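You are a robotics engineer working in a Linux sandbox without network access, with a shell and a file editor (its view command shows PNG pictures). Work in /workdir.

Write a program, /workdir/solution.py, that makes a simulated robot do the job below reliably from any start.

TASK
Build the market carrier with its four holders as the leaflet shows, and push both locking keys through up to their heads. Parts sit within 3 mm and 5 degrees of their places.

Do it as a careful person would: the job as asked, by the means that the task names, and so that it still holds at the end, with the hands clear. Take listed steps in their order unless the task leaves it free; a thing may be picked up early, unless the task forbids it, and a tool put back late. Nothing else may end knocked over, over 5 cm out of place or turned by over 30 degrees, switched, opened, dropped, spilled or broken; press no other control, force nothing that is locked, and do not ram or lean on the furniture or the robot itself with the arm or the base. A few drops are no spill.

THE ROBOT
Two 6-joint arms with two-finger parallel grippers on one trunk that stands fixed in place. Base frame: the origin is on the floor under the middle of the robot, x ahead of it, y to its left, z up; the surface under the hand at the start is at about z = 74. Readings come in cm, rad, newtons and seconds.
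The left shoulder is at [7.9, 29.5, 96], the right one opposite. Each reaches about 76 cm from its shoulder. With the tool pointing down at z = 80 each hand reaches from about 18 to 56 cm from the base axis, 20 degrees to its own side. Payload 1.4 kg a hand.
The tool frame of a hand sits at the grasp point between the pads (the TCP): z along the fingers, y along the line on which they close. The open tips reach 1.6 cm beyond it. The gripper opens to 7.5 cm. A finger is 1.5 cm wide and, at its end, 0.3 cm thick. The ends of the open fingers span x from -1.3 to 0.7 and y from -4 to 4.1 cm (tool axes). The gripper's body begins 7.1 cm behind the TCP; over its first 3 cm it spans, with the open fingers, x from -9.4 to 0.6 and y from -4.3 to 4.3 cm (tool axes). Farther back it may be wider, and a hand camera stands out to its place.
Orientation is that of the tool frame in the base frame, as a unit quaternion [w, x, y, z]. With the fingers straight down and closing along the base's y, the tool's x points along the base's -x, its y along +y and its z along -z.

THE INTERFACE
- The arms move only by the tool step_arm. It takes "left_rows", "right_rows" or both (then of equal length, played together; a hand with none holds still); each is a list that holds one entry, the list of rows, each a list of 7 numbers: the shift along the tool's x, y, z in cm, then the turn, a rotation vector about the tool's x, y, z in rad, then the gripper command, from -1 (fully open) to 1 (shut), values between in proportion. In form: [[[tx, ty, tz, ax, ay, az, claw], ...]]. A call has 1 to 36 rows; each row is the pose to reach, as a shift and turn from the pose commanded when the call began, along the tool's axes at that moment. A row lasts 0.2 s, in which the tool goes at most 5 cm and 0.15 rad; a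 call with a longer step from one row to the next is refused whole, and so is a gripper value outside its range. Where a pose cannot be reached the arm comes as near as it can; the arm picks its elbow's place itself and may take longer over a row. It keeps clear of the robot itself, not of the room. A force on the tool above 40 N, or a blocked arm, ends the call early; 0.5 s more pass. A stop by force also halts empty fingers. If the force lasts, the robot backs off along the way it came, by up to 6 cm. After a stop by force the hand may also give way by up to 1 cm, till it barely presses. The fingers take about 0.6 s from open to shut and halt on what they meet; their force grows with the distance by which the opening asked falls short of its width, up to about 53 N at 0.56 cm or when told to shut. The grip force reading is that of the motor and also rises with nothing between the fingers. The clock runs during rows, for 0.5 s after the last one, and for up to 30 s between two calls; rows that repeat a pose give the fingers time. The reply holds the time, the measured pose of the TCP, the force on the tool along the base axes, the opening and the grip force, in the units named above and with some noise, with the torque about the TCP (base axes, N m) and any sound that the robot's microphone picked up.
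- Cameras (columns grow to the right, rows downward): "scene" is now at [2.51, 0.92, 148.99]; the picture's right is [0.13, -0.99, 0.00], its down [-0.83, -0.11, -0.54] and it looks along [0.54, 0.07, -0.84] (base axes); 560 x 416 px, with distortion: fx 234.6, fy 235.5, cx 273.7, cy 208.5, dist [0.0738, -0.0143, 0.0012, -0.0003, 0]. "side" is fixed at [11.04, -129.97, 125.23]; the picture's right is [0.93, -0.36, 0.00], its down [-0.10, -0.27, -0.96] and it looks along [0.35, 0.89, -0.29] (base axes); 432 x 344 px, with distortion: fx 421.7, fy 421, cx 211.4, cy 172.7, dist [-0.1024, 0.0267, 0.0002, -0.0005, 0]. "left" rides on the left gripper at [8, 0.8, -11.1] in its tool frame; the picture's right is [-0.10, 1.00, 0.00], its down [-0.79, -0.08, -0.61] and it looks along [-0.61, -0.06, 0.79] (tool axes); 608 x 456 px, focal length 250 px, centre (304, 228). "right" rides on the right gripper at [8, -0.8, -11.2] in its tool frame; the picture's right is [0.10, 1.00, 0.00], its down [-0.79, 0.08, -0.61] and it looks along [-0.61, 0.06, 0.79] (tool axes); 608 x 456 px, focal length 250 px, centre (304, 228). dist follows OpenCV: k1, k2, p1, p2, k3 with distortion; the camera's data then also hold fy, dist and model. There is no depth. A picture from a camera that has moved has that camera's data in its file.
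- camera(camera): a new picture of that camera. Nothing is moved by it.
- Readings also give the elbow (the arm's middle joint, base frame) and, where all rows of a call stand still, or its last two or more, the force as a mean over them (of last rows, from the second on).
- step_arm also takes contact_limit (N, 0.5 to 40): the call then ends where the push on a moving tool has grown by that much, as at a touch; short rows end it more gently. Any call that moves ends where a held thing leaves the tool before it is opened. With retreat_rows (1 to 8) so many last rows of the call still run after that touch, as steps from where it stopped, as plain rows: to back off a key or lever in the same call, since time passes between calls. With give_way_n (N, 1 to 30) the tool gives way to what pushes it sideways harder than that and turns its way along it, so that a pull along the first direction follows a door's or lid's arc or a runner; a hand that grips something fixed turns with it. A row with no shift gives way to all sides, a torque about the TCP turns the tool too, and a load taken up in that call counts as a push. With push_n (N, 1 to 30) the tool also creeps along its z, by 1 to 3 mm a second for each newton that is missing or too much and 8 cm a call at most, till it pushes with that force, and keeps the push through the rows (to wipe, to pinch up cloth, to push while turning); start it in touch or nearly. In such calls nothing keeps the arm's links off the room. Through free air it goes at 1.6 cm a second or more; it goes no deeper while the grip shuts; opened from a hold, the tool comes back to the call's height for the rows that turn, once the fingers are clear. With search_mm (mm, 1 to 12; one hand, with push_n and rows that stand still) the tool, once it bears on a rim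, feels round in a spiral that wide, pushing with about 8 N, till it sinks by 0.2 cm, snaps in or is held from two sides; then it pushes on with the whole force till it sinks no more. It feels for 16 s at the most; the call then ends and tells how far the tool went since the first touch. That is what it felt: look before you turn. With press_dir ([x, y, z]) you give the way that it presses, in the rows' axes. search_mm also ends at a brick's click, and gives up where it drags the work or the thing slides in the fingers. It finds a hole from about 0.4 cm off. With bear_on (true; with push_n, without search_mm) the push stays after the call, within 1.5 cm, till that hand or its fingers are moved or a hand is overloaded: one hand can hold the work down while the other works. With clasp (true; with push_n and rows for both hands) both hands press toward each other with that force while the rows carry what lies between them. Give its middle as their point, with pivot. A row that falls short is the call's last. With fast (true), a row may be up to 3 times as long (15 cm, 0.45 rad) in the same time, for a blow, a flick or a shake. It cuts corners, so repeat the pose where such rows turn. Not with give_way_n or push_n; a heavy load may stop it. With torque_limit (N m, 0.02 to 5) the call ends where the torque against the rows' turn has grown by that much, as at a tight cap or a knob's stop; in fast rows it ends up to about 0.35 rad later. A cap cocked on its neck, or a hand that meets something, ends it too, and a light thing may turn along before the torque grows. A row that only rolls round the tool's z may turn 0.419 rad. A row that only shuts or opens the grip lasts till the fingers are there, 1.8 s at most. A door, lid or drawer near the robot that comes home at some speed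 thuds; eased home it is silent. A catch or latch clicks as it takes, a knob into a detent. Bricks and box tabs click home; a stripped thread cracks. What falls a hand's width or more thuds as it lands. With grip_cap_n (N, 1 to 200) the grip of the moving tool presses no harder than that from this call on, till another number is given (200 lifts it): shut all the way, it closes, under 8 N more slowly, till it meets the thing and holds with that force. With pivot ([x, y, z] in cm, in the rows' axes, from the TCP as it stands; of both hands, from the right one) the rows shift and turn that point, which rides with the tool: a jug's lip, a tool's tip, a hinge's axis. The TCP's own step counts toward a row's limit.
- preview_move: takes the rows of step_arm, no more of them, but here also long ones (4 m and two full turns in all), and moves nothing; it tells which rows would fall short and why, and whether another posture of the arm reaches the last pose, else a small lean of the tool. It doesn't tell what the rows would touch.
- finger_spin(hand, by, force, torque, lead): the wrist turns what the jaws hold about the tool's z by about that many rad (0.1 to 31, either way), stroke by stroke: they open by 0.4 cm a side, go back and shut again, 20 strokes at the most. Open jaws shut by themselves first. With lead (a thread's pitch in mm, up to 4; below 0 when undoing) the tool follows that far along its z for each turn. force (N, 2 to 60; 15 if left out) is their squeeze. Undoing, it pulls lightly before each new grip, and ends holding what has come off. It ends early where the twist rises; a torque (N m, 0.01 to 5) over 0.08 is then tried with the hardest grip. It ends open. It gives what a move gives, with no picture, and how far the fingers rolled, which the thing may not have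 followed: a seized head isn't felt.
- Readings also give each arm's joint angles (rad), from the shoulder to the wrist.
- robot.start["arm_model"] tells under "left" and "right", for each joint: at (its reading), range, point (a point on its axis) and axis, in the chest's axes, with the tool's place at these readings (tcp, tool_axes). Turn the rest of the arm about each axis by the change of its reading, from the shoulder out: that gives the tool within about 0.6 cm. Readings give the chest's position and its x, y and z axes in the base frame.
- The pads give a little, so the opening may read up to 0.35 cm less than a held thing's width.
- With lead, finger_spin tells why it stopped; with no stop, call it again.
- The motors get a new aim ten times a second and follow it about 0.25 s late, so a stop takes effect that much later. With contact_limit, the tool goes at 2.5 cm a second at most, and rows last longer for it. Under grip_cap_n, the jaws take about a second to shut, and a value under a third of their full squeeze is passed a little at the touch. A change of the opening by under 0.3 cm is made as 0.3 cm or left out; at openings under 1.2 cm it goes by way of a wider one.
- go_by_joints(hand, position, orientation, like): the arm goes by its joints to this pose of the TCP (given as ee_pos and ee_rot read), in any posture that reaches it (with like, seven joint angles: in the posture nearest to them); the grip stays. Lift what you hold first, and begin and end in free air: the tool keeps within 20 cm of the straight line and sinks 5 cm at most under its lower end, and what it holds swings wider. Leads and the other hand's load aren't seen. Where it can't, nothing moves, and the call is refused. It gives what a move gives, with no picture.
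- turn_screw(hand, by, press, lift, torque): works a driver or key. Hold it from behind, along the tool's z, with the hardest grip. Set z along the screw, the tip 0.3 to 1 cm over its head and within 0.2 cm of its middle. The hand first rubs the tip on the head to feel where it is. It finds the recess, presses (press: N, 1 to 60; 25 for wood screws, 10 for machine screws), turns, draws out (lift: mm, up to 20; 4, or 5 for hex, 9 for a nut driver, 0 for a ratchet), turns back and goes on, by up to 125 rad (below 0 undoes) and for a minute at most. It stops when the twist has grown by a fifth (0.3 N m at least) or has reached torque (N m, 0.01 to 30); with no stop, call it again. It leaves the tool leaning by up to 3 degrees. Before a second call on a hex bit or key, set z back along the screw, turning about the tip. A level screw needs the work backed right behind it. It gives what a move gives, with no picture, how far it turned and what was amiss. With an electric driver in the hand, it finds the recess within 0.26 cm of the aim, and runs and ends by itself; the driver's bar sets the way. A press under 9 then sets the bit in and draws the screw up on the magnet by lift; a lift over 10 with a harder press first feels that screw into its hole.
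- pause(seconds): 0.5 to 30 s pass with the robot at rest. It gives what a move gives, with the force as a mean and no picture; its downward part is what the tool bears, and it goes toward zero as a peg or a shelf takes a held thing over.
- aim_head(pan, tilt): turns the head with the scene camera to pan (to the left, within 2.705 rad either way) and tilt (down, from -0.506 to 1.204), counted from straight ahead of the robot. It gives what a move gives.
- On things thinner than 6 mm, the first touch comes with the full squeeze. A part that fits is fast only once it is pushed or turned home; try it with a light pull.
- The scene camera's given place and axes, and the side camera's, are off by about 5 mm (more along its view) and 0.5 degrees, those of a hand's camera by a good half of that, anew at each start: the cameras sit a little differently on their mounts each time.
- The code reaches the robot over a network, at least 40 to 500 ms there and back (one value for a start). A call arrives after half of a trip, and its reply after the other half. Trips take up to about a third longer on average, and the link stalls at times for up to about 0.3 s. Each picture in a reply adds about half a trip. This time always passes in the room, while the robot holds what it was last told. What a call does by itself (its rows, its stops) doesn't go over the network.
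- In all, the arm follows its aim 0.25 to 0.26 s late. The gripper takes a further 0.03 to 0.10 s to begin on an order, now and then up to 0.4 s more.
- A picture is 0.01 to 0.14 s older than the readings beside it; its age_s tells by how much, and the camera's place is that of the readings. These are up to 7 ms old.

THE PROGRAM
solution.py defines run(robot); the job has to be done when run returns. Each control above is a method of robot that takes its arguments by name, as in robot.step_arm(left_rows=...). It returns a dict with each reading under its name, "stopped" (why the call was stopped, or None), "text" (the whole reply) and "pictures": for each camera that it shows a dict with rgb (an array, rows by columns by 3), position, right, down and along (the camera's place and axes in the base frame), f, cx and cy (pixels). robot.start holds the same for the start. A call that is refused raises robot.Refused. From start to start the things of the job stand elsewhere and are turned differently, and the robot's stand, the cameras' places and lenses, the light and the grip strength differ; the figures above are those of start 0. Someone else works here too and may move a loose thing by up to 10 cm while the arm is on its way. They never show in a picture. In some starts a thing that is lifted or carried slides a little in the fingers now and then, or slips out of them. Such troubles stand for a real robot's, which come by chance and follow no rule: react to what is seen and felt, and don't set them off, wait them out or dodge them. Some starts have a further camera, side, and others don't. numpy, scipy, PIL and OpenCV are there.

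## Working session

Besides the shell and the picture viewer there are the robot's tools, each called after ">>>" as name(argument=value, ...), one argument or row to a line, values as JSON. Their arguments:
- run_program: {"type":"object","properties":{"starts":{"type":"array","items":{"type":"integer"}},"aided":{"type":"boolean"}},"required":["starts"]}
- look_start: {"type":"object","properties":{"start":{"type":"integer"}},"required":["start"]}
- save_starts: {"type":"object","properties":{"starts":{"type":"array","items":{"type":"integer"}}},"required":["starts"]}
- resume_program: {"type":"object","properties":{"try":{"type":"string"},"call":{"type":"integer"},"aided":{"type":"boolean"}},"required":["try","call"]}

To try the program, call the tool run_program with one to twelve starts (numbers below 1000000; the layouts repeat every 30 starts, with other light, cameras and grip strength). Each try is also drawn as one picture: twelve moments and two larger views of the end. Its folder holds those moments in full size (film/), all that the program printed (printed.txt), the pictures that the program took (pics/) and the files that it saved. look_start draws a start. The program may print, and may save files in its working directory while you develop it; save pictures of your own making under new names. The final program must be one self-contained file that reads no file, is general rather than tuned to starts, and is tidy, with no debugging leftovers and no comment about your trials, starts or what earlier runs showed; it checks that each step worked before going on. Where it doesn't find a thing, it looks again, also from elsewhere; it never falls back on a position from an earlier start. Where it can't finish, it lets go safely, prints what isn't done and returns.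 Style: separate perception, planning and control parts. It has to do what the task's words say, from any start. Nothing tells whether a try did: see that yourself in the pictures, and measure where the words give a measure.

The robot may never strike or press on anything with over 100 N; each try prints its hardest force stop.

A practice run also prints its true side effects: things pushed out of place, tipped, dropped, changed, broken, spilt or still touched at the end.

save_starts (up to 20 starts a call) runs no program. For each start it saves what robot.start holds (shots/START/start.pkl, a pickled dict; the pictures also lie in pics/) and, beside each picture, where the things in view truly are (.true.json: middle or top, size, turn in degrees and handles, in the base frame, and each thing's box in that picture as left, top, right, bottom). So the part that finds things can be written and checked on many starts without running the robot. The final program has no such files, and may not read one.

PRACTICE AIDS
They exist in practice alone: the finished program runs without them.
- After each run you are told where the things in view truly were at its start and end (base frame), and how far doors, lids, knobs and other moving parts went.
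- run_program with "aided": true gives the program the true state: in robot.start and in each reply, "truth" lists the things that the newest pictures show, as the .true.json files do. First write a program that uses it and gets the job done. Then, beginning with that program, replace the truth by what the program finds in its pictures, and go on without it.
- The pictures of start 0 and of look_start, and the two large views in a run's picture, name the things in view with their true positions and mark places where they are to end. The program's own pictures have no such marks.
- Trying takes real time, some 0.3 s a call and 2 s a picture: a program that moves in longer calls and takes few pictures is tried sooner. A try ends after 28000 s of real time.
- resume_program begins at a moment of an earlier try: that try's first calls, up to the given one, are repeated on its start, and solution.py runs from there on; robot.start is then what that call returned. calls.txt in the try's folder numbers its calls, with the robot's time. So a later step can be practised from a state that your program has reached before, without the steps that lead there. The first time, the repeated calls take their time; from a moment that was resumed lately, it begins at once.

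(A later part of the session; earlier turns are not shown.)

```bash
cd /workdir && cat src/e2_planner.py
```

```text
# ======================================================================================
# Planning: where to look from, how to hold a part, and where to put it by
# ======================================================================================

PARKED = np.array([0, -0.6, 1.9, 0.7, np.pi / 2, 0])
TAKING_PLAY, LEAVING_PLAY, LIFT = 1.5, 0.9, 3.5
TWISTS = (0.0, -0.2, 0.2, -0.4, 0.4)
WORKPLACES = (45.0, 47.0), (48.0, 49.0), (49.5, 50.5)


@dataclasses.dataclass
class Hold:
    """How a hand takes a thing: the grasp on the thing's twin, the fingers' gap, and the shift that the hand comes from."""

    thing: Thing
    hand: str
    twin: np.ndarray
    grasp: np.ndarray
    width: float
    gap: float
    cost: float
    coming: np.ndarray

    def tool(self, T):
        """The tool's pose for the thing at T."""
        return T @ self.twin @ self.grasp


def opening(width, play):
    return float(np.clip(width + play, 1.3, FULL_GAP))


def stretch(q):
    """A cost that grows as the elbow straightens, where the hand is ever harder to place."""
    return 0.08 / (q[..., 2] - 0.24) ** 3


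def twisted(tools, angle):
    """Tool poses turned about the plumb line through their pads."""
    pads = turn(2, np.zeros(tools.shape[:-2]), apply(tools, PAD_MIDDLE))
    return pads @ turn(2, angle) @ inverse(pads) @ tools


def shoved(shape, T, point, step, count, readiness):
    """Poses through which a part that lies at T goes when this point of it is taken so many steps; it turns with that readiness."""
    poses = [T]
    for k in range(count):
        lever = (point + k * step - apply(poses[-1], shape.middle)) * (1, 1, 0)
        spin = readiness * np.cross(lever, step)[2] / (lever @ lever + shape.radius ** 2 / 4)
        poses.append(turn(2, spin, point + (k + 1) * step) @ shift(*-point - k * step) @ poses[-1])
    return np.array(poses)


def surroundings(middle):
    """The table with this middle, and the walls and the shelf that stand just beyond its edges."""
    (near, right), (far, left) = middle - TABLE_HALF, middle + TABLE_HALF
    return [span(near, far, right, left, 60, TABLE_TOP), span(-40, far + 20, left + 1, left + 20, 0, 200),
            span(far + 1, far + 20, right, left, 0, 200), span(middle[0] - 9, far, right - 30, right - 3, 0, 200)]


def moved_boxes(T, boxes):
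    return [(T @ box, half) for box, half in boxes]


def timed(space, path, short=0.0):
    """Postures along the path till so short of its end, one to a row: slow at the ends, at corners and where it is tight."""
    q = np.vstack([path[0]] + [between(a, b, 0.5)[1:] for a, b in zip(path, path[1:])])
    q = q[:max(2, np.flatnonzero(travel(q, q[-1]) >= short).max(initial=0) + 1)]
    along = np.r_[0, np.cumsum(travel(q[:-1], q[1:]))]
    speed = np.interp(along, along[::4], np.clip(0.7 + 1.2 * space.gaps(q[::4]), 1.0, 5.0))
    for corner in path:
        speed[travel(q, corner).argmin()] = 1.5
    speed[[0, -1]] = 1.0
    speed = np.sqrt((speed ** 2 + 2.0 * np.abs(along[:, None] - along)).min(1))
    time = np.r_[0, np.cumsum(np.diff(along) / speed[1:])]
    rows = np.linspace(0, time[-1], int(time[-1]) + 2)[1:]
    return np.transpose([np.interp(rows, time, column) for column in q.T])


class Planner:
    def __init__(self, scene, lenses):
        self.scene, self.lenses, self.rng = scene, lenses, np.random.default_rng(2)
        self.room = [span(14, 110, -70, 70, 60, TABLE_TOP), span(0, 110, 48, 70, 0, 200), span(35, 110, -70, -49, 0, 200)]
        self.unexplored = [span(14, 110, -70, 70, 60, 100.5)]
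        self.supposed, self.ignored = [], []
        self.shunned = {hand: [] for hand in SIDE}

    @contextlib.contextmanager
    def supposing(self, boxes=(), without=()):
        """Plan as if these boxes were there, and these things were not."""
        before = self.supposed, self.ignored
        self.supposed, self.ignored = [*before[0], *boxes], [*before[1], *without]
        try:
            yield
        finally:
            self.supposed, self.ignored = before

    def boxes(self, without=()):
        """The room, and the things that aren't in a hand or left out."""
        things = [t for t in self.scene.known() if t not in (*without, *self.ignored) and t.parent not in SIDE]
        return self.room + self.unexplored + self.supposed + [
            box for thing in things for box in moved_boxes(self.scene.pose(thing), thing.shape.boxes)]

    def space(self, hand, gap, without=(), other_q=None):
        """The room for one arm and its load, with the other arm as it stands or at other_q."""
        other = OTHER[hand]
        links = self.scene.arms[other].links(self.scene.postures[other][0] if other_q is None else other_q)
        robot = TRUNK + [box for link, boxes in zip(links, LIMB_BOXES) for box in moved_boxes(link, boxes)]
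        load, beside = self.scene.held(hand), self.scene.held(other)
        if beside is not None and beside not in without:
            robot += moved_boxes(links[3] @ beside.local, beside.shape.boxes)
        spheres = load and np.c_[apply(load.local, load.shape.spheres[:, :3]), load.shape.spheres[:, 3]]
        return Space(self.scene.arms[hand], self.boxes(without), robot, gap, spheres)

    def viewpoints(self, hand, target, side, distance, scatter, strictness=4.0, around=0.0):
        """Clear postures whose camera sees the target and so far around it from about that side, the best first."""
        count, model = 1500, self.scene.arms[hand]
        sides = unit(unit(side) + scatter * self.rng.normal(size=(count, 3)))
        distances = distance * self.rng.uniform(0.85, 1.3, count)
        rays = unit(self.rng.uniform((-0.45, -0.55, 1), (0.45, -0.25 + around / 60, 1), (count, 3)))
        aiming = unit(rays - sides) * np.pi
        cameras = (from_vector(np.c_[target + sides * distances[:, None], aiming])
                   @ from_vector(np.c_[0 * rays, rays * self.rng.uniform(-np.pi, np.pi, (count, 1))]))
        q = model.solve(cameras @ inverse(model.seat()))
        margins = limit_margin(q)
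        costs = strictness * (1 - sides @ unit(side)) + distances / distance - np.minimum(margins, 0.4)
        patch = np.array(list(itertools.product((-1, -0.4, 0.4, 1), (-1, -0.4, 0.4, 1), (0, 0.8))))
        x, y, deep = np.moveaxis(apply(inverse(cameras), target + around * patch), -1, 0)
        costs -= 3 * ((np.abs(x) < 1.15 * deep) & (np.abs(y) < 0.87 * deep) & (y < 1.1 * np.abs(x) - 0.12 * deep)).mean(1)
        chosen = np.flatnonzero(margins > 0.12)
        chosen = chosen[np.argsort(costs[chosen])[:300]]
        if not len(chosen):
            return q[:0]
        gaps = self.space(hand, self.scene.postures[hand][2]).gaps(q[chosen], 2.5)
        costs = costs[chosen] - 0.3 * gaps + travel(q[chosen], self.scene.postures[hand][0]) / 300
        return q[chosen[np.argsort(costs)[gaps[np.argsort(costs)] > 1.5]]]

    def rate(self, hand, thing, poses, play, wanted=None, twist=0.0):
        """The cost of each grasp for taking the thing through these poses, with the fingers opened by play at the first."""
        options = grasps(thing.shape)
        costs = np.full(len(options.costs), np.inf)
        if wanted is not None and not wanted.any():
            return costs
        tools = twisted(np.array(poses)[:, None] @ options.poses, twist)
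        tools[:, [] if wanted is None else ~wanted] = np.nan
        q = self.scene.arms[hand].solve(tools)
        margins = limit_margin(q).min(0)
        usable = margins > 0.08
        for width in np.unique(options.widths[usable]):
            chosen = np.flatnonzero(usable & (options.widths == width))
            gaps = self.space(hand, opening(width, play), [thing], PARKED).gaps(q[0, chosen], 1.5, False)
            shut = self.space(hand, width, [thing], PARKED)
            for row in q[1:]:
                gaps[gaps > 0.12] = np.minimum(gaps[gaps > 0.12], shut.gaps(row[chosen[gaps > 0.12]], 1.5, False))
            chosen, gaps = chosen[gaps > 0.12], gaps[gaps > 0.12]
            costs[chosen] = 0.15 / gaps + 0.12 / margins[chosen] + stretch(q[:, chosen]).max(0)
        return costs + 2 * self.failures(hand, tools).max(0)

    def failures(self, hand, tools):
        """How often the hand has failed at about each of these poses."""
        return sum((np.abs((tools - T) / (0.3, 0.3, 0.3, 3.5)).max((-2, -1)) < 1 for T in self.shunned[hand]), np.zeros(tools.shape[:-2]))

    def retreat(self, hand, thing, T, grasp, gap, twist=0.0, other_q=PARKED):
        """A straight shift that takes the open hand clear of the thing at T, or None."""
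        tool, model = T @ grasp, self.scene.arms[hand]
        space, spheres = self.space(hand, gap, [thing], other_q), hand_spheres(gap)
        own = Obstacles(moved_boxes(T, thing.shape.boxes))
        back, up = -tool[:3, 2], unit(UP - tool[:3, 1] * tool[2, 1])
        tool = twisted(tool, twist)
        for direction in (back, unit(back + up), up):
            shifts = turn(2, np.zeros(20), np.outer(np.arange(1, 21) * 0.5, direction))
            around = space.gaps(model.solve(shifts @ tool), 1.5, False)
            free = np.flatnonzero(np.minimum(own.gaps(shifts @ tool, spheres), around + 0.3) > 1.0)
            if len(free) and around[:free[0]].min(initial=1) > 0.1:
                passing = apply(inverse(T) @ shifts[:free[0] + 1] @ tool, spheres[:, :3])
                if all((thing.shape.distance(points) - spheres[:, 3]).min() > 0.05 for points in passing):
                    return shifts[free[0]]
        return None

    def taking(self, hand, thing, T, wanted=None, twists=TWISTS[:1]):
        """Costs of the grasps (columns) for lifting the thing from T, for each twist and twin (rows).

        With a twist the fingers come askew, and turn the thing into line as they shut.
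        """
        return np.array([10 * abs(twist) + self.rate(hand, thing, [T @ twin, shift(z=LIFT) @ T @ twin],
                                                     TAKING_PLAY + 6 * abs(twist), wanted, twist)
                         for twist in twists for twin in thing.shape.twins])

    def any_taking(self, thing, askew=True):
        """Costs {hand: table} for lifting the thing from where it is, askew only if there is no other way; or None."""
        for twists in (TWISTS[:1], TWISTS)[:1 + askew]:
            costs = {hand: self.taking(hand, thing, self.scene.pose(thing), None, twists) + grasps(thing.shape).costs for hand in SIDE}
            if self.hold(thing, costs, []):
                return costs
        return None

    def giving(self, hand, thing, seat, T):
        """Costs of the grasps for fitting the thing into the seat at T."""
        options = grasps(thing.shape)
        costs = options.costs + self.rate(hand, thing, [T @ seat.last, T @ seat.mouth, T @ seat.approach], LEAVING_PLAY)
        starts = T @ np.array([way[0].pose for way in seat.ways()])[:, None] @ options.poses[costs < np.inf]
        barred = (limit_margin(self.scene.arms[hand].solve(starts)) < 0.08).mean(0)
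        costs[costs < np.inf] += np.where(barred < 1, barred, np.inf)
        return costs

    def hold(self, thing, costs, goals):
        """The cheapest of the grasps {hand: costs} that the hand can come to and go from, or None."""
        options, T = grasps(thing.shape), self.scene.pose(thing)
        ranked = sorted((cost, hand, *index) for hand, table in costs.items()
                        for index, cost in np.ndenumerate(table) if cost < np.inf)
        for cost, hand, row, i in ranked[:25]:
            twist, twin = list(itertools.product(TWISTS, thing.shape.twins))[row]
            grasp, width = options.poses[i], options.widths[i]
            gap = opening(width, TAKING_PLAY + 6 * abs(twist))
            coming = self.retreat(hand, thing, T @ twin, grasp, gap, twist)
            if coming is not None and self.failures(hand, T @ twin @ grasp) < 3 and all(
                    self.retreat(hand, thing, goal, grasp, opening(width, LEAVING_PLAY)) is not None for goal in goals):
                twin = inverse(T) @ twisted(T @ twin @ grasp, twist) @ inverse(grasp)
                return Hold(thing, hand, twin, grasp, width, gap, cost, coming)
        return None

    def direct(self, thing, T, give):
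        """A hold that takes the thing from where it is to T by one of the given grasps, or None."""
        here = self.scene.pose(thing)
        return self.hold(thing, {hand: costs + self.taking(hand, thing, here, costs < np.inf)
                                 for hand, costs in give.items()}, [T])

    def can_take(self, thing, askew=True):
        return self.any_taking(thing, askew) is not None

    def spots(self, thing, rests):
        """Poses at which the thing could rest on the table, well clear of all else; many lie square to the robot."""
        count, shape = 8000, thing.shape
        places = np.c_[self.rng.uniform((23, -50), (58, 50), (count, 2)), np.full(count, TABLE_TOP)]
        headings = self.rng.integers(4, size=count) * np.pi / 2 + self.rng.normal(size=count) * self.rng.choice((0.05, 1), count)
        poses = turn(2, headings, places) @ self.rng.choice([rest @ twin for rest in rests for twin in shape.twins], count)
        table, half = self.room[0]
        corners = (apply(poses, cuboid(*np.c_[shape.low, shape.high])) - table[:3, 3])[..., :2]
        poses[:, :2, 3] += np.maximum(1 - half[:2] - corners.min(1), 0) + np.minimum(half[:2] - 1 - corners.max(1), 0)
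        gaps = Obstacles(self.boxes([thing])[1:]).gaps(poses, shape.spheres, 3.0)
        return poses[np.argsort(-gaps, kind="stable")[:(gaps > 1.3).sum()]]

    def leaving(self, hand, thing, spot, wanted):
        """Costs of the wanted grasps for putting the thing down at the spot."""
        return self.rate(hand, thing, [spot, shift(z=LIFT) @ spot], LEAVING_PLAY, wanted)

    def by_way_of_table(self, thing, give, reserved=(), harmless=lambda: True):
        """A hold, and a spot from which one of the given grasps can take the thing on; or None.

        The spot lies outside the reserved boxes, and harmless() is true with the thing there.
        """
        take, found = self.any_taking(thing), []
        if take is None:
            return None
        with self.supposing(reserved):
            spots = self.spots(thing, thing.shape.stable)
        for spot in spots[:800]:
            costs = {hand: table + self.leaving(hand, thing, spot, table.min(0) < np.inf) for hand, table in take.items()}
            if min(table.min() for table in costs.values()) == np.inf:
                continue
            with self.supposing(reserved):
                onward = min((table + self.taking(hand, thing, spot, table < np.inf)).min() for hand, table in give.items())
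            onward += 2 * (thing.shape.stable[0][2, 2] - spot[2, 2])
            hold = self.hold(thing, costs, [spot]) if onward < np.inf else None
            with self.supposing(moved_boxes(spot, thing.shape.boxes), [thing]):
                if hold and harmless():
                    found.append((hold.cost + 1.5 * onward, onward < 5, hold, spot))
            if sum(ready for _, ready, *_ in found) >= 8 or len(found) >= 60:
                break
        return min(found, key=lambda item: item[0])[2:] if found else None

    def meetings(self, thing, first, take, give):
        """Yields (cost, first, pose, i, j): at the pose the first hand can hold the thing by grasp i, and the other by j."""
        options = grasps(thing.shape)
        pairs = take[:, None] + give
        for j in np.flatnonzero(give < np.inf):
            gaps = Obstacles(LIMB_BOXES[3]).gaps(inverse(options.poses) @ options.poses[j], hand_spheres(FULL_GAP), 6.0)
            pairs[:, j] += np.where(gaps > 1.5, 6 / np.maximum(gaps, 1), np.inf)
        for _ in range(500 if pairs.min() < np.inf else 0):
            T = pose(Rotation.from_quat(self.rng.normal(size=4)).as_matrix(), self.rng.uniform((33, -12, 90), (50, 12, 112)))
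            T = T @ shift(*-thing.shape.middle)
            costs = pairs + self.rate(first, thing, [T], TAKING_PLAY, pairs.min(1) < np.inf)[:, None]
            costs += self.rate(OTHER[first], thing, [T], TAKING_PLAY, costs.min(0) < np.inf)
            if costs.min() < np.inf:
                yield costs.min(), first, T, *np.unravel_index(costs.argmin(), costs.shape)

    def by_way_of_air(self, thing, goal, give):
        """A hold, and a pose at which the other hand takes the thing over with a hold that suits the goal; or None."""
        take, options = self.any_taking(thing), grasps(thing.shape)
        meetings = [m for hand in take or () for m in self.meetings(thing, hand, take[hand].min(0), give[OTHER[hand]])]
        for cost, first, T, i, j in sorted(meetings, key=lambda meeting: meeting[0])[:60]:
            chosen = {first: i, OTHER[first]: j}
            q = {hand: self.scene.arms[hand].solve(T @ options.poses[k]) for hand, k in chosen.items()}
            gaps = {hand: opening(options.widths[k], 2 * TAKING_PLAY) for hand, k in chosen.items()}
            if (Obstacles(self.boxes([thing]) + TRUNK).gaps(T[None], thing.shape.spheres)[0] < 3
                    or min(self.space(hand, gaps[hand], [thing], q[OTHER[hand]]).gaps(q[hand])[0] for hand in SIDE) < 1):
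                continue
            leaving, coming = (self.retreat(hand, thing, T, options.poses[k], gaps[hand], 0.0, q[OTHER[hand]]) for hand, k in chosen.items())
            hold = self.hold(thing, {first: np.where(np.arange(len(options.costs)) == i, take[first], np.inf)}, [])
            last = self.retreat(OTHER[first], thing, goal, options.poses[j], opening(options.widths[j], LEAVING_PLAY))
            if all(found is not None for found in (leaving, coming, hold, last)):
                return hold, T, Hold(thing, OTHER[first], EYE, options.poses[j], options.widths[j], gaps[OTHER[first]], cost, coming)
        return None

    def beside(self, space, thing):
        """Poses of the shut hand in this space with its fingertips close to a lying thing."""
        shape, T, rng = thing.shape, self.scene.pose(thing), self.rng
        points = rng.uniform(shape.low - 1.5, shape.high + 1.5, (20000, 3))
        points = apply(T, points[np.abs(shape.distance(points) - 1) < 0.5])
        headings = np.arctan2(points[:, 1] - 30 * space.model.side, points[:, 0] - 6) + rng.uniform(-0.6, 0.6, len(points))
        tools = (turn(2, headings, points) @ turn(1, np.pi - rng.uniform(0, 1.1, len(points)))
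                 @ turn(2, rng.uniform(-1.7, 1.7, len(points))) @ shift(*-PAD_MIDDLE))
        tools[:, 2, 3] += np.maximum(TABLE_TOP + 0.55 - apply(tools, FINGER[:, :3])[..., 2].min(1), 0)
        tools = tools[limit_margin(space.model.solve(tools)) > 0.1]
        tools = tools[space.gaps(space.model.solve(tools), 1.5) > 0.2]
        return tools[np.abs(finger_gaps(shape, inverse(T) @ tools, 0)[0] - 0.6) < 0.3] if len(tools) else tools

    def facing(self, thing, tools, step):
        """Those of the tools beside a thing that meet it squarely with this step, and too low to tip it."""
        shape, T = thing.shape, self.scene.pose(thing)
        corners, aside = apply(T, shape.corners), 0.3 * np.cross(step, UP)
        ways = 0 * step, 0.4 * step + aside, 0.4 * step - aside, 0.4 * step + 0.1 * UP, 0.4 * step + 0.6 * UP
        gaps = np.array([finger_gaps(shape, inverse(T) @ shift(*way) @ tools, 0)[0] for way in ways])
        low = apply(tools, PAD_MIDDLE)[:, 2] - corners[:, 2].min() < max(3.5, 0.45 * np.ptp(corners @ step))
        barely, well = (low & (gaps[1:end].max(0) < gaps[0] - 0.2) for end in (4, 5))
        return tools[well if well.sum() >= 10 else barely]

    def shoves(self, hand, thing):
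        """Yields (hold, way, ends): a hold beside a lying thing, a way to shove it along, and poses at which it may end."""
        shape, T, space = thing.shape, self.scene.pose(thing), self.space(hand, 0, [thing], PARKED)
        others = Obstacles(self.boxes([t for t in self.scene.known() if thing in (t, t.parent)])[1:])
        close = self.beside(space, thing)
        steps = [apply(turn(2, back + askew), unit(axis * (1, 1, 0)))
                 for axis in T[:3, :3].T if abs(axis[2]) < 0.72 for back in (0, np.pi) for askew in (-0.35, 0, 0.35)]
        for step in steps if len(close) else ():
            tools = self.facing(thing, close, step)[:40]
            q = space.model.solve(np.array([shift(*k * step) @ tools for k in range(15)]))
            rooms = np.minimum.accumulate([space.gaps(row, 1.5) for row in q])
            for i in np.argsort((rooms < 0.2).sum(0), kind="stable")[:8]:
                tool, coming = tools[i], self.retreat(hand, thing, T, inverse(T) @ tools[i], 0)
                for count in (2, 4, 7, 10, 13) if coming is not None else ():
                    poses = np.array([shoved(shape, T, apply(tool, PAD_MIDDLE) + step, step, count, k) for k in (1, 0.6)])
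                    room = min(rooms[count + 1, i], space.gaps(space.model.solve(coming @ shift(*count * step) @ tool))[0])
                    gaps = others.gaps(poses[0], shape.spheres)
                    if room < 0.2 or gaps.min() < min(gaps[0], 0.8) - 0.6 or not self.over_table(apply(poses[:, -1], shape.middle)):
                        break
                    cost = 0.3 / room + 0.12 / limit_margin(q[:count + 2, i]).min() + stretch(q[:count + 2, i]).max()
                    flat = np.array([shape.at_rest(end) for end in poses[:, -1]])
                    ends = np.where(others.gaps(flat, shape.spheres)[:, None, None] > -0.5, flat, poses[:, -1])
                    yield Hold(thing, hand, EYE, inverse(T) @ tool, 0, 0, cost, coming), (count + 0.5) * step, ends

    def hindrance(self, thing, moved, T):
        """How hard the thing would be to take with the moved one at T. Where there is no way, how hemmed in and far off it is."""
        now, moved.local = moved.local, T
        cost = min(self.taking(hand, thing, thing.local).min() for hand in SIDE)
        points = apply(thing.local, thing.shape.spheres[:, :3])
        gaps = Obstacles(self.boxes([thing])[1:] + TRUNK).gaps(turn(2, np.zeros(len(points)), points), np.zeros((1, 4)))
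        moved.local = now
        far = np.abs(np.hypot(points[:, 0] - 6, np.abs(points[:, 1]) - 30) - 35)
        return min(cost, 8) - gaps.mean() / 2 + np.maximum(far - 12, 0).mean() / 5

    def over_table(self, points):
        table, half = self.room[0]
        return (np.abs(points - table[:3, 3]) < half - 4)[..., :2].all()

    def resting_place(self, hold):
        """A spot at which the hand can put down what it holds, if possible so that it can be taken again."""
        thing, hand, found = hold.thing, hold.hand, []
        wanted, slid = (grasps(thing.shape).poses == hold.grasp).all((1, 2)), inverse(hold.grasp @ thing.local)
        for rests in (thing.shape.stable, thing.shape.rests):
            for spot in self.spots(thing, rests)[:600]:
                cost, gap = self.leaving(hand, thing, spot @ slid, wanted).min(), opening(hold.width, LEAVING_PLAY)
                if cost < np.inf and self.retreat(hand, thing, spot, inverse(thing.local), gap) is not None:
                    found.append((cost + 2 * (spot[2, 2] < 0.9), spot))
                if len(found) >= 12:
                    break
            if found:
                return min(found, key=lambda item: item[0])[1]
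        raise Trouble(f"there is no place to put the {thing.name} down")

    def landing(self, thing):
        """About where a thing that has left a hand comes down."""
        fall = np.array([shift(z=-depth) for depth in np.arange(0, 60, 0.5)]) @ self.scene.pose(thing)
        return fall[(Obstacles(self.boxes([thing])).gaps(fall, thing.shape.spheres) < 0).argmax()]

    def track(self, floor, goal):
        """Boxes that the floor passes through when it slides to the goal."""
        return [box for T in blend(self.scene.pose(floor), goal, np.linspace(0, 1, 5)) for box in moved_boxes(T, FLOOR.boxes)]

    def touched_by(self, boxes, things, margin):
        obstacles = Obstacles(boxes)
        return [t for t in things if obstacles.gaps(self.scene.pose(t)[None], t.shape.spheres)[0] < margin]

    def workplaces(self, floor):
        """Poses of the floor at which the arms reach all of its seats: the best, and some that leave more room before it."""
        here, others = self.scene.pose(floor), [t for t in self.scene.known() if t.parent is None and t is not floor]

        def cost(goal):
            in_way = self.touched_by(self.track(floor, goal), others, 1.5)
            return sum(100 if t.shape is RACK else 1 for t in in_way) + 0.3 * (goal[0, 3] + abs(goal[1, 3]) / 3)

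        for nearest, farthest in WORKPLACES:
            if here[0, 3] > farthest + 1:
                yield min((shift(x - here[0, 3], y) @ here for x in np.linspace(nearest, farthest, 3)
                           for y in np.arange(-2, 3) * 0.15 * (here[0, 3] - x)), key=cost)

    def squeeze(self, key, T, gap):
        """A hold on a started key and its tenon, as on a key that is home at T, with the fingers open by this gap."""
        tools, ranked = over_shaft(-0.275, SQUEEZE_WIDTH), []
        spaces = {hand: self.space(hand, gap, [key], PARKED) for hand in SIDE}
        for hand in SIDE:
            space = spaces[hand]
            q = space.model.solve(T @ tools)
            gaps = space.gaps(q, 1.5)
            ranked += [(0.15 / gaps[i] + 0.12 / limit_margin(q[i]) + 0.5 * abs(tools[i, 1, 2]), hand, i)
                       for i in np.flatnonzero((gaps > 0.12) & (limit_margin(q) > 0.08))]
        for cost, hand, i in sorted(ranked):
            for direction in (UP, -(T @ tools[i])[:3, 2]):
                way = np.array([shift(*direction * far) @ T @ tools[i] for far in (1, 2, 3)])
                if spaces[hand].gaps(spaces[hand].model.solve(way), 1.5).min() > 0.12:
                    return Hold(key, hand, inverse(self.scene.pose(key)) @ T, tools[i], SQUEEZE_WIDTH, gap, cost, shift(*direction * 3))
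        raise Trouble(f"no way to squeeze the {key.name} home")

    def ranked_ways(self, hold, seat, T):
        """The ways into the seat at T that are in reach, the roomiest first."""
        space, rated = self.space(hold.hand, hold.width, [hold.thing], PARKED), []
        for way in seat.ways():
            q = space.model.solve(T @ np.array([stop.pose for stop in way]) @ inverse(hold.thing.local))
            room, margin = space.gaps(q, 1.0, False).min(), limit_margin(q).min()
            if margin > 0.04 and room > -0.5:
                rated.append((min(room, 5 * margin), way))
        if not rated:
            raise Trouble(f"the {hold.thing.name}'s seat is out of reach")
        return [way for _, way in sorted(rated, key=lambda item: -item[0])]

    def lookouts(self, hold, T, others):
        """Postures from which the free hand sees the held thing at T well and from another side, the best first.

        They also leave room for holding it at the other poses.
        """
        scene, thing, hand = self.scene, hold.thing, OTHER[hold.hand]
        working = scene.arms[hold.hand].solve(T @ inverse(thing.local))
        target = apply(T, thing.shape.middle * (1, 1, 0.6))
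        other_side = unit(apply(T @ inverse(thing.local), scene.arms[hold.hand].seat()[:3, 3]) - target)
        for distance in (19 + 0.5 * thing.shape.radius, 34):
            views = self.viewpoints(hand, target, (-0.5, 0.6 * SIDE[hand], 0.7), distance, 0.55, 0.0)
            for q in (working, *scene.arms[hold.hand].solve(np.array(others) @ inverse(thing.local))):
                views = views[self.space(hand, 0, [], q).gaps(views) > 3.0]
            if len(views):
                break
        merits = []
        for q in views[:25]:
            picture = self.lenses[hand]
            picture.postures = {hand: (q, 0.0, 0.0), hold.hand: (working, 0.0, hold.width)}
            screens = scene.screens(picture)
            seen = [len(scene.sight(picture, t, screens)) for t in (thing, scene.things[0])]
            side = unit(scene.camera(picture)[:3, 3] - target)
            merits.append(seen[0] * min(seen[1] + 20, 120) * np.linalg.norm(np.cross(side, other_side)))
        return views[np.argsort(merits)[::-1]]
```

```bash
cd /workdir && cat src/g0_survey.py src/d3_stock.py
```

```text
# ======================================================================================
# The job: moving about and getting to know the table
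# ======================================================================================

class Explorer:
    """Moves the arms through free air and looks at things."""

    def __init__(self, robot):
        self.rig = Rig(robot)
        self.scene, self.arms = self.rig.scene, self.rig.arms
        self.planner = Planner(self.scene, self.rig.lenses)
        self.stock = Stock(self.scene)
        self.floor = self.stock.floor
        self.excused = []

    def go(self, hand, q, short=0.0):
        """Take the arm on a clear path to these motor angles, or till so short of them."""
        arm = self.arms[hand]
        space = self.planner.space(hand, max(arm.gap, arm.opening))
        for margin in (2.2, 1.2, 0.6) if space.gaps(q, with_load=False)[0] > -0.5 else ():
            path = find_path(space, arm.q, q, self.planner.rng, margin)
            if path is not None:
                arm.follow(timed(space, path, short))
                return arm.keep_aim()
        self.planner.shunned[hand].append(arm.model.tool(q))
        raise Trouble(f"no clear path for the {hand} arm")

    def park(self, hand):
        if travel(self.arms[hand].q, PARKED) > 5:
            self.go(hand, PARKED)

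    def park_both(self):
        """Either arm may stand in the other's way."""
        with contextlib.suppress(Trouble):
            self.park("left")
        self.park("right")
        self.park("left")

    def look(self, camera):
        picture = self.rig.photo(camera)
        self.scene.observe(picture)
        return picture

    def look_from(self, hand, target, side, distance, around=10.0):
        """A picture of the target from about that side, or None where the camera can't get there."""
        for scatter in (0.15, 0.4):
            for q in self.planner.viewpoints(hand, np.asarray(target, float), side, distance, scatter, around=around)[:2]:
                with contextlib.suppress(Trouble):
                    self.go(hand, q)
                    return self.look(hand)
        return None

    def find_floor(self):
        for hand, arm in self.arms.items():
            arm.follow(np.linspace(arm.q, arm.q - (0, 0.4, 0, 0, 0, 0), 9)[1:])
            arm.opening = 0
        self.park_both()
        for pan, tilt in ((0, 0.95), (0.15, 0.85), (-0.15, 1.05)):
            self.rig.note(self.rig.robot.aim_head(pan=pan, tilt=tilt))
            picture = self.rig.photo("scene")
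            if self.stock.find_floor(picture):
                return picture
        raise Trouble("the carrier floor is nowhere to be seen")

    def tour(self):
        """Pictures from high above: of the floor from several sides, then of the table's ends."""
        middle, pictures = self.scene.pose(self.floor)[:3, 3], []
        for hand, side in SIDE.items():
            for offset, way, distance in [((0, 0), (-0.2, 0.3), 42), ((-5, 0), (-0.7, 0), 42), ((-10, 8), (0.2, 0.3), 40),
                                          ((-12, 32), (0.3, -0.3), 42), ((2, 36), (-0.6, -0.4), 44),
                                          ((12, 38), (-0.3, -0.1), 40), ((-4, 42), (-0.1, -0.4), 42), ((-16, 38), (0, 0), 40)]:
                target = middle + (offset[0], side * offset[1], 0)
                pictures.append(self.look_from(hand, target, (way[0], side * way[1], 1), distance, 14))
            self.park(hand)
        return [picture for picture in pictures if picture is not None]

    def survey(self):
        pictures = [self.find_floor(), *self.tour()]
        self.scene.review(pictures)
        self.stock.find_furniture(pictures)
        self.stock.take(pictures)
        self.planner.room = surroundings(self.stock.table) + [(self.stock.leaflet @ T, half) for T, half in LEAFLET.boxes]
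        self.planner.unexplored = []
        for thing in self.scene.known():
            if thing.parent is None and thing.local[2, 2] < 0.99:
                self.confirm(thing)

    def views(self, target, distance):
        """Pictures of a place from several sides, by a free hand if one is near enough."""
        hand = "left" if target[1] > 0 else "right"
        if self.scene.held(hand) is not None and abs(target[1]) < 22:
            hand = OTHER[hand]
        self.park(OTHER[hand])
        pictures = [self.look_from(hand, target, side, distance)
                    for side in ((-0.1, 0, 1), (0.15, 0.45, 1), (-0.55, 0, 1), (0.15, -0.45, 1))]
        return [picture for picture in pictures if picture is not None]

    def confirm(self, thing):
        """Whether new pictures bear out where a thing seems to have been found; if not, it is missing again."""
        pictures = self.views(apply(self.scene.pose(thing), thing.shape.middle), 30)
        shares = [p.fits[thing].share if thing in p.fits else 0.3 for p in pictures if thing in (*p.fits, *p.misses)]
        if sum(shares) <= 0.6 * len(shares):
            self.stock.reject(thing)
        return thing.known

    def search(self, places, boxes):
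        """Look at one place after the other till no part is missing; they may stand anywhere in the boxes."""
        overview, self.stock.rejected = self.look("scene"), []
        with self.planner.supposing(boxes):
            for place in places:
                missing = self.stock.missing()
                pictures = [overview, *self.views(place, 34)] if missing else []
                for _ in range(3 if missing else 0):
                    self.stock.search(pictures)
                    missing = [t for t in missing if t.known and t.parent is None and not self.confirm(t)]
                    if not missing:
                        break

    def search_table(self, near=None):
        """Search all of the table for what is missing, first near this place or near things of its kind."""
        missing = self.stock.missing()
        if missing:
            if near is None:
                near = np.mean([self.scene.pose(t)[:3, 3] for t in self.scene.known(missing[0].shape) or [self.floor]], 0)
            places = [np.r_[self.stock.table + (x, y), TABLE_TOP] for y in (42, 21, 0, -21, -42) for x in (-24, -6, 12)]
            self.search(sorted(places, key=lambda place: np.linalg.norm(place - near)),
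                        [span(14, 110, -70, 70, 60, TABLE_TOP + max(t.shape.high[2] for t in missing))])
        if self.stock.missing():
            raise Trouble(f"a {self.stock.missing()[0].name} can't be found")

    def find_base(self, base):
        """Look for the floor or the rack, which take along what is on them. Returns a picture of it."""
        hand = next(hand for hand in SIDE if self.scene.held(hand) is None)
        for camera in ("scene", *SIDE):
            self.scene.loosen(base, lying(4.0, 0.2))
            if base in self.look(camera).fits:
                break
        self.park_both()
        self.scene.loosen(base, lying(0.5, 0.03))
        picture = self.look_from(hand, self.scene.pose(base)[:3, 3], (-0.4, 0, 1), 38) or self.look("scene")
        if base not in picture.fits:
            base.missed = 1
            raise Trouble(f"the {base.name} can't be found")
        return picture

    def find_again(self, *things):
        """Look for things that are not where they were."""
        lost = []
        for thing in things:
            thing.missed = 0
            if thing.shape in (FLOOR, RACK):
                self.find_base(thing)
            elif thing.parent is not self.stock.rack or thing in self.find_base(thing.parent).misses:
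                lost.append(thing)
        places = [apply(self.scene.pose(thing), thing.shape.middle) for thing in lost]
        boxes = [span(x - 15, x + 15, y - 15, y + 15, 60, z + thing.shape.middle[2]) for thing, (x, y, z) in zip(lost, places)]
        for thing in lost:
            thing.local = None
        if lost:
            self.search(places, boxes)
            self.search_table(places[0])

    def heed(self, *pictures):
        """Find the things on the table that these pictures miss. Returns whether the arms had to look for any."""
        lost = {t: self.scene.pose(t) for t in self.scene.known() if t.parent is None and t not in self.excused
                and any(t in p.misses for p in pictures) and not any(t in p.fits for p in pictures)}
        self.find_again(*lost)
        self.excused += [t for t, T in lost.items() if mismatch(t.shape, self.scene.pose(t), T) < 0.7]
        return bool(lost)
# ======================================================================================
# Perception: taking stock of the kit
# ======================================================================================

LOOSE_KIT = [("holder", HOLDER, 4), ("upright", UPRIGHT, 2), ("handle bar", BAR, 1),
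             ("seat block", BLOCK, 4), ("locking key", KEY, 2)]
NAMES = {LONG: "long divider", CROSS: "cross divider", CARD: "stall card", RACK: "rack", FLOOR: "carrier floor",
         **{shape: name for name, shape, _ in LOOSE_KIT}}
BY_SIZE = RACK, HOLDER, UPRIGHT, BAR, LONG, CROSS, BLOCK, CARD, KEY


class Stock:
    """The kit's parts in the scene, and the table and the leaflet as far as they are known."""

    def __init__(self, scene):
        self.scene = scene
        self.floor, self.rack = (scene.add(NAMES[shape], shape) for shape in (FLOOR, RACK))
        self.racked = [scene.add(NAMES[shape], shape) for shape, _ in RACK_LOAD]
        for name, shape, count in LOOSE_KIT:
            for _ in range(count):
                scene.add(name, shape)
        self.table = self.leaflet = None
        self.rejected = []

    def missing(self, shape=None):
        return [t for t in self.scene.things if not t.known and shape in (None, t.shape)]

    def reject(self, thing):
        """The thing is not where it seemed to be found."""
        self.rejected.append((thing.shape, self.scene.pose(thing)))
        thing.local = None

    def finder(self, pictures):
        middle = self.table if self.table is not None else self.scene.pose(self.floor)[:2, 3] + (8, -1)
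        return Finder(self.scene, pictures, np.c_[middle - TABLE_HALF, middle + TABLE_HALF], self.rejected)

    def find_floor(self, picture):
        for T in Finder(self.scene, [picture], ((15, 90), (-45, 45))).find(FLOOR):
            self.scene.put(self.floor, None, FLOOR.at_rest(T), lying(1.0, 0.03))
            self.scene.observe(picture)
            break
        return self.floor.known

    def find_furniture(self, pictures):
        """The table lies about the floor, and the leaflet stands behind it."""
        finder, (x, y) = self.finder(pictures), self.scene.pose(self.floor)[:2, 3]
        self.table = finder.fit(TABLE, shift(x + 8, y - 1, TABLE_TOP), np.array([2, 2, 0.1, 0.002, 0.002, 0.005]))[0][:2, 3]
        self.leaflet = finder.fit(LEAFLET, shift(x + 16.5, y, TABLE_TOP), np.array([2, 5, 0.3, 0.005, 0.02, 0.12]))[0]
        self.scene.furniture = [(LEAFLET, self.leaflet, 0.3)]

    def find_rack(self, finder):
        for T in finder.find(FULL_RACK):
            T = RACK.at_rest(T)
            self.scene.put(self.rack, None, T, lying(0.3, 0.02))
            for thing, (_, place) in zip(self.racked, RACK_LOAD):
                self.scene.put(thing, self.rack, T @ place, IN_RACK, T @ place)
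            for thing in (self.rack, *self.racked):
                finder.admit(thing)
            break

    def find_loose(self, finder, shape, anyhow):
        wanted = self.missing(shape)
        for thing, T in zip(wanted, finder.find(shape, anyhow) if wanted else ()):
            if anyhow and not shape.is_resting(T):
                self.scene.put(thing, None, T, 0.2 * shape.wobble, T @ shift(*shape.middle))
            else:
                self.scene.put(thing, None, shape.at_rest(T), lying(0.3, 0.3 / shape.radius))
            thing.surety = 0.0 if anyhow and shape in TWO_FACED else np.inf
            finder.admit(thing)

    def search(self, pictures, shapes=BY_SIZE, anyhow=True):
        """Find the missing parts of these shapes: those that stand on the table, or all however they lie."""
        shapes = [shape for shape in shapes if self.missing(shape)]
        finder = self.finder(pictures) if shapes else None
        for shape in shapes:
            if shape is RACK:
                self.find_rack(finder)
            elif self.rack.known or shape not in dict(RACK_LOAD):
                self.find_loose(finder, shape, anyhow)

    def take(self, pictures):
        """Find all parts, the large ones first: they bring the pictures into line for the small ones."""
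        self.search(pictures, BY_SIZE[:4], anyhow=False)
        self.scene.review(pictures)
        for shapes, anyhow in itertools.product((BY_SIZE[:4], BY_SIZE[4:]), (False, True)):
            self.search(pictures, shapes, anyhow)
        self.scene.review(pictures)
```

```bash
cd /workdir && cat src/d1_scene.py && cat q11.py && cat tr.sh
```

```text
# ======================================================================================
# Perception: one estimate of arms, cameras and parts together
# ======================================================================================

def lying(slide, spin):
    """Spreads of a thing that lies flat on something and is this uncertain in place and heading."""
    return np.array([slide, slide, 0.015, 0.002, 0.002, spin])


IN_RACK = np.array([0.1, 0.08, 0.02, 0.03, 0.03, 0.006])
SLIP = np.array([0.04, 0.003, 0.04, 0.002, 0.015, 0.002])


class Thing:
    """A part. It rides on its parent: a hand, another thing, or None for the table.

    Surety is the evidence that it is not the other way up.
    """

    def __init__(self, name, shape, slot):
        self.name, self.shape, self.slot = name, shape, slot
        self.parent = self.local = None
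        self.seen = self.missed = 0
        self.surety = np.inf

    @property
    def known(self):
        return self.local is not None


class Scene:
    """A Kalman filter over the errors of both arms, the head camera and every part's pose."""

    SLOTS = {"left": slice(0, 36), "right": slice(36, 72), "scene": slice(72, 78)}
    SPREAD = np.r_[ArmModel.SPREAD, ArmModel.SPREAD, 0.5, 0.5, 0.9, [0.009] * 3, np.zeros(6 * 20)]

    def __init__(self, seats, postures):
        self.arms = {hand: ArmModel(hand, seats[hand]) for hand in SIDE}
        self.head = np.zeros(6)
        self.postures = dict(postures)
        self.things, self.furniture = [], []
        self.rng = np.random.default_rng(1)
        self.covariance = np.diag(self.SPREAD ** 2)

    # ---- where things are, and how that depends on the errors

    def tool(self, hand, postures=None):
        return self.arms[hand].tool(*(postures or self.postures)[hand][:2])

    def pads(self, hand):
        return self.tool(hand) @ shift(*PAD_MIDDLE)

    def pose(self, item, postures=None):
        """The pose of a thing, of a hand, or of the base frame (None)."""
        if item is None:
            return EYE
        if item in SIDE:
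            return self.tool(item, postures)
        return self.pose(item.parent, postures) @ item.local

    def sensitivity(self, item, postures=None):
        """The motion, in the base frame, of a thing or hand for each of the errors."""
        out = np.zeros((6, len(self.covariance)))
        if item in SIDE:
            out[:, self.SLOTS[item]] = self.arms[item].sensitivity(*(postures or self.postures)[item][:2])
        elif item is not None:
            out = self.sensitivity(item.parent, postures)
            out[:, item.slot] = adjoint(self.pose(item, postures))
        return out

    def camera(self, picture):
        if picture.camera in SIDE:
            return self.tool(picture.camera, picture.postures) @ self.arms[picture.camera].seat()
        return picture.given @ from_vector(self.head)

    def camera_sensitivity(self, picture):
        slot, in_hand = self.SLOTS[picture.camera], picture.camera in SIDE
        out = self.sensitivity(picture.camera if in_hand else None, picture.postures)
        out[:, slot][:, ArmModel.SEAT if in_hand else slice(6)] = adjoint(self.camera(picture))
        return out

    def known(self, shape=None):
        return [t for t in self.things if t.known and shape in (None, t.shape)]

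    def held(self, hand):
        return next((thing for thing in self.known() if thing.parent == hand), None)

    def robot_screens(self, picture):
        """The robot's own parts that can stand before a camera."""
        out = [(TRUNK_SOLID, EYE, 0.3)]
        for hand, (q, drive, gap) in picture.postures.items():
            *limbs, tool = self.arms[hand].links(q, drive)
            own = hand == picture.camera
            out += [(solid, T, 0.0) for solid, T in zip(LIMB_SOLIDS, limbs)]
            out += [(FINGER_SOLIDS[side], tool @ shift(y=side * gap / 2), 0.13 if own else 0.3) for side in (-1, 1)]
            out += [(PALM_SOLID, tool, 0.0)] + ([] if own else [(CAMERA_SOLID, tool, 0.0)])
        return out

    def screens(self, picture):
        """For each known thing, and for the robot and the furniture under None: what it may hide."""
        out = {thing: [(thing.shape, self.pose(thing, picture.postures), -0.01)] for thing in self.known()}
        return {None: self.robot_screens(picture) + self.furniture, **out}

    # ---- changes

    def add(self, name, shape):
        first = 78 + 6 * len(self.things)
        self.things.append(Thing(name, shape, slice(first, first + 6)))
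        return self.things[-1]

    def put(self, thing, parent, T, spreads, axes=None):
        """Start afresh on a thing: it rides on the parent, at the pose T in the base frame."""
        thing.parent, thing.local = parent, inverse(self.pose(parent)) @ T
        thing.seen = thing.missed = 0
        self.covariance[thing.slot] = self.covariance[:, thing.slot] = 0
        self.loosen(thing, spreads, axes)

    def stir(self, thing, spreads, axes=None):
        """The covariance of a motion of the thing, about its origin and the base's axes unless others are given."""
        T, rows = self.pose(thing), np.zeros((len(self.covariance), 6))
        rows[thing.slot] = adjoint(inverse(T) @ (shift(*T[:3, 3]) if axes is None else axes)) * spreads
        return rows @ rows.T

    def loosen(self, thing, spreads, axes=None):
        self.covariance += self.stir(thing, spreads, axes)

    def mishap(self, thing, hands):
        """The covariance for when the thing was shifted, or one of these hands stands off its model."""
        if thing.parent in SIDE:
            out = self.stir(thing, 10 * SLIP, self.pads(thing.parent))
        elif thing.parent is None and thing.shape.is_resting(thing.local):
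            out = self.stir(thing, lying(0.4, 0.3 / thing.shape.radius))
        else:
            spreads = 0.25 * wobble(np.maximum(-thing.shape.low, thing.shape.high))
            wedged = thing.shape in (BLOCK, HOLDER) and thing.seen >= 2
            out = self.stir(thing, spreads * (not wedged), self.pose(thing))
        for hand in hands:
            out[self.drift(hand), self.drift(hand)] += (3 * ArmModel.SPREAD[ArmModel.DRIFT]) ** 2
        return out

    def drift(self, hand):
        return np.arange(len(self.covariance))[self.SLOTS[hand]][ArmModel.DRIFT]

    def moved(self, postures):
        """The arms now stand so; their drift is forgotten as far as they have gone."""
        for hand, (q, _, _) in postures.items():
            before = self.postures[hand][0]
            kept = np.exp(-np.abs(q - before) / 0.1 - travel(q, before) / 40)
            drift = self.drift(hand)
            self.arms[hand].errors[ArmModel.DRIFT] *= kept
            self.covariance[drift] *= kept[:, None]
            self.covariance[:, drift] *= kept
            self.covariance[drift, drift] += (1 - kept ** 2) * ArmModel.SPREAD[ArmModel.DRIFT] ** 2
        self.postures = dict(postures)

    def correct(self, change):
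        for hand, arm in self.arms.items():
            arm.errors += change[self.SLOTS[hand]]
        self.head += change[self.SLOTS["scene"]]
        for thing in self.known():
            thing.local = thing.local @ from_vector(change[thing.slot])

    # ---- pictures

    def sight(self, picture, thing, screens, motion=EYE):
        others = [s for owner, group in screens.items() if owner is not thing for s in group]
        return Sight(picture, self.camera(picture), thing.shape, self.pose(thing, picture.postures) @ motion, others)

    def weigh(self, picture, thing, screens):
        """Let the few edges that tell which way up a thing is have their say, and turn it over if they speak against it."""
        overturn = thing.shape.overturn
        for sign, motion in ((1, EYE), (-1, overturn)):
            sight = self.sight(picture, thing, screens, motion)
            telling = cKDTree(apply(overturn, thing.shape.edges)).query(sight.points)[0] > 0.35
            if telling.any():
                _, offsets, clear = sight.measure(EYE, 1.5)
                thing.surety += sign * (clear * np.exp(-0.5 * offsets ** 2) - 0.3)[telling].sum()
        if thing.surety < 0:
            thing.local, thing.surety = thing.local @ overturn, -thing.surety
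            self.covariance[thing.slot] = adjoint(overturn) @ self.covariance[thing.slot]
            self.covariance[:, thing.slot] = self.covariance[:, thing.slot] @ adjoint(overturn).T

    def observe(self, picture, things=None):
        """Learn from a picture, and note in it the things that it showed and those that it should have."""
        screens = self.screens(picture)
        sights = {thing: self.sight(picture, thing, screens) for thing in things or self.known()}
        fits, misses = {}, []
        for thing in sorted(sights, key=lambda t: -len(sights[t])):
            sight = sights[thing]
            if len(sight) < 12:
                break
            unsure = [] if any(t.parent not in SIDE for t in fits) else list(SIDE.keys() & {picture.camera})
            fit = self.match(sight, thing, unsure)
            if fit and self.shifted(sight, fit) > 5:
                screens = self.screens(picture)
                sights = {t: self.sight(picture, t, screens) for t in sights}
                fit = self.match(sights[thing], thing, unsure) if len(sights[thing]) >= 12 else None
            if fit:
                fits[thing] = fit
                thing.seen, thing.missed = thing.seen + 1, 0
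                if thing.surety < 30 and thing.parent not in SIDE:
                    self.weigh(picture, thing, screens)
            elif len(sight) >= 25:
                misses.append(thing)
                bare = sight.bare(EYE)
                thing.missed += bare.sum() > 0.4 * len(bare) + 2
        picture.pose, picture.fits, picture.misses = self.camera(picture), fits, misses

    def review(self, pictures):
        """Learn everything anew from these pictures, starting from the present estimate."""
        now = self.postures
        self.covariance = np.diag(self.SPREAD ** 2)
        for thing in self.known():
            self.loosen(thing, IN_RACK if thing.parent else lying(0.3, 0.3 / thing.shape.radius))
        for picture in pictures:
            self.moved(picture.postures)
            self.observe(picture)
        self.moved(now)

    @staticmethod
    def shifted(sight, fit):
        """How many pixels the fit moved the edges."""
        return np.linalg.norm(sight.traced(from_vector(fit.motion))[0] - sight.traced(EYE)[0], axis=1).mean()

    def match(self, sight, thing, unsure):
        """Fit one thing to a picture and, if it is there, update the estimate; a long step moves the mean only."""
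        picture = sight.picture
        T = self.pose(thing, picture.postures)
        sight.relative = inverse(self.camera(picture)) @ T
        rows = adjoint(inverse(T)) @ (self.sensitivity(thing, picture.postures) - self.camera_sensitivity(picture))
        middle = adjoint(shift(*sight.points.mean(0)))
        blur = np.linalg.norm(apply(sight.relative, sight.points.mean(0))) / picture.focal[0]
        noise = middle * np.r_[[0.01 + 0.12 * blur] * 3, [0.0008 + 0.12 * blur / thing.shape.radius] * 3]
        expected = rows @ self.covariance @ rows.T + noise @ noise.T
        fit = Fit([sight], expected, self.rng)
        if fit.share < 0.65 and len(sight) >= 25:
            mishap = self.mishap(thing, unsure)
            wider = expected + rows @ mishap @ rows.T
            other = Fit([sight], wider, self.rng)
            if other.share > max(0.55, fit.share + 0.15) and other.stands():
                fit, expected = other, wider
                self.covariance += mishap
        if fit.share < 0.42 + 2 / len(sight) or not fit.stands() or fit.surprise > 45:
            return None
        gain = self.covariance @ rows.T @ fit.prior
        self.correct(gain @ fit.motion)
        if self.shifted(sight, fit) <= 5:
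            self.covariance -= gain @ (expected - np.linalg.inv(fit.prior + fit.information)) @ gain.T
            self.covariance = (self.covariance + self.covariance.T) / 2
        return fit
from off import *
import re,collections
D=collections.defaultdict(list)
for f in glob.glob('runs/0[23]*/trace.txt'):
    L=open(f).read().split('REACH ')
    for b in L[1:]:
        m=re.match(r'#\d+ t\d+ holder .*? w([\d.]+) \[(.*?)\] z \[(.*?)\]',b)
        if not m: continue
        p=np.array(m[2].split(),float); z=np.array(m[3].split(),float); h=re.search(r'held \[(.*?)\] gap ([\d.]+)',b)
        if float(m[1])!=.7: continue
        key=(tuple(np.abs(p)),z[2])
        if h: D[key].append(np.r_[np.abs(np.array(h[1].replace('|',' ').split(),float)),float(h[2])])
        elif "can't be seen" in b or 'fingers missed' in b: D[key].append(np.full(7,9.))
for k in sorted(D): a=np.array(D[k]); print(np.array(k[0]),k[1],len(a),'max',a.max(0).round(1),'gap med %.2f'%np.median(a[:,6]))
G=grasps(HOLDER); seen=set()
for T,w,c in zip(G.poses,G.widths,G.costs):
    p=apply(T,PAD_MIDDLE)
    if w<1 and p[2]>10 and c<1.3 and p[0]+p[1]>0 and T[2,0]<0.01:
        k=(*p.round(1),*T[:3,2].round(1))
        if k not in seen and T[2,2]>-.8 and T[0,2]+T[1,2]>0: seen.add(k); print(np.array(k),'c%.2f'%c,[round(float(finger_gaps(HOLDER,(T@shift(dx))[None],w+.3)[0][0]),2) for dx in(0,.2,.4)])
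#!/bin/sh
# short trace of a run folder
grep -E "REACH|DONE|>>|! |FIND|FOUND|CONFIRM|SURVEY|SLIDE|SQUEEZE|FINAL|SET|RECOVER|PASS|AIM" runs/$1/trace.txt | sed -E 's/ short 0.00.*//; s/ +/ /g; s/\[ /[/g; s/ z \[.*//; s/ gaps .*//; s/seat block/blk/; s/locking key/key/; s/ divider//; s/REACH //; s/ t[0-9]+ / /' | awk '/^ DONE/{printf " ok%s", $NF; next} /^ SET/{printf "%s",$0; next} {printf "\n%s",$0}' | cut -c1-${2:-170}; echo
```

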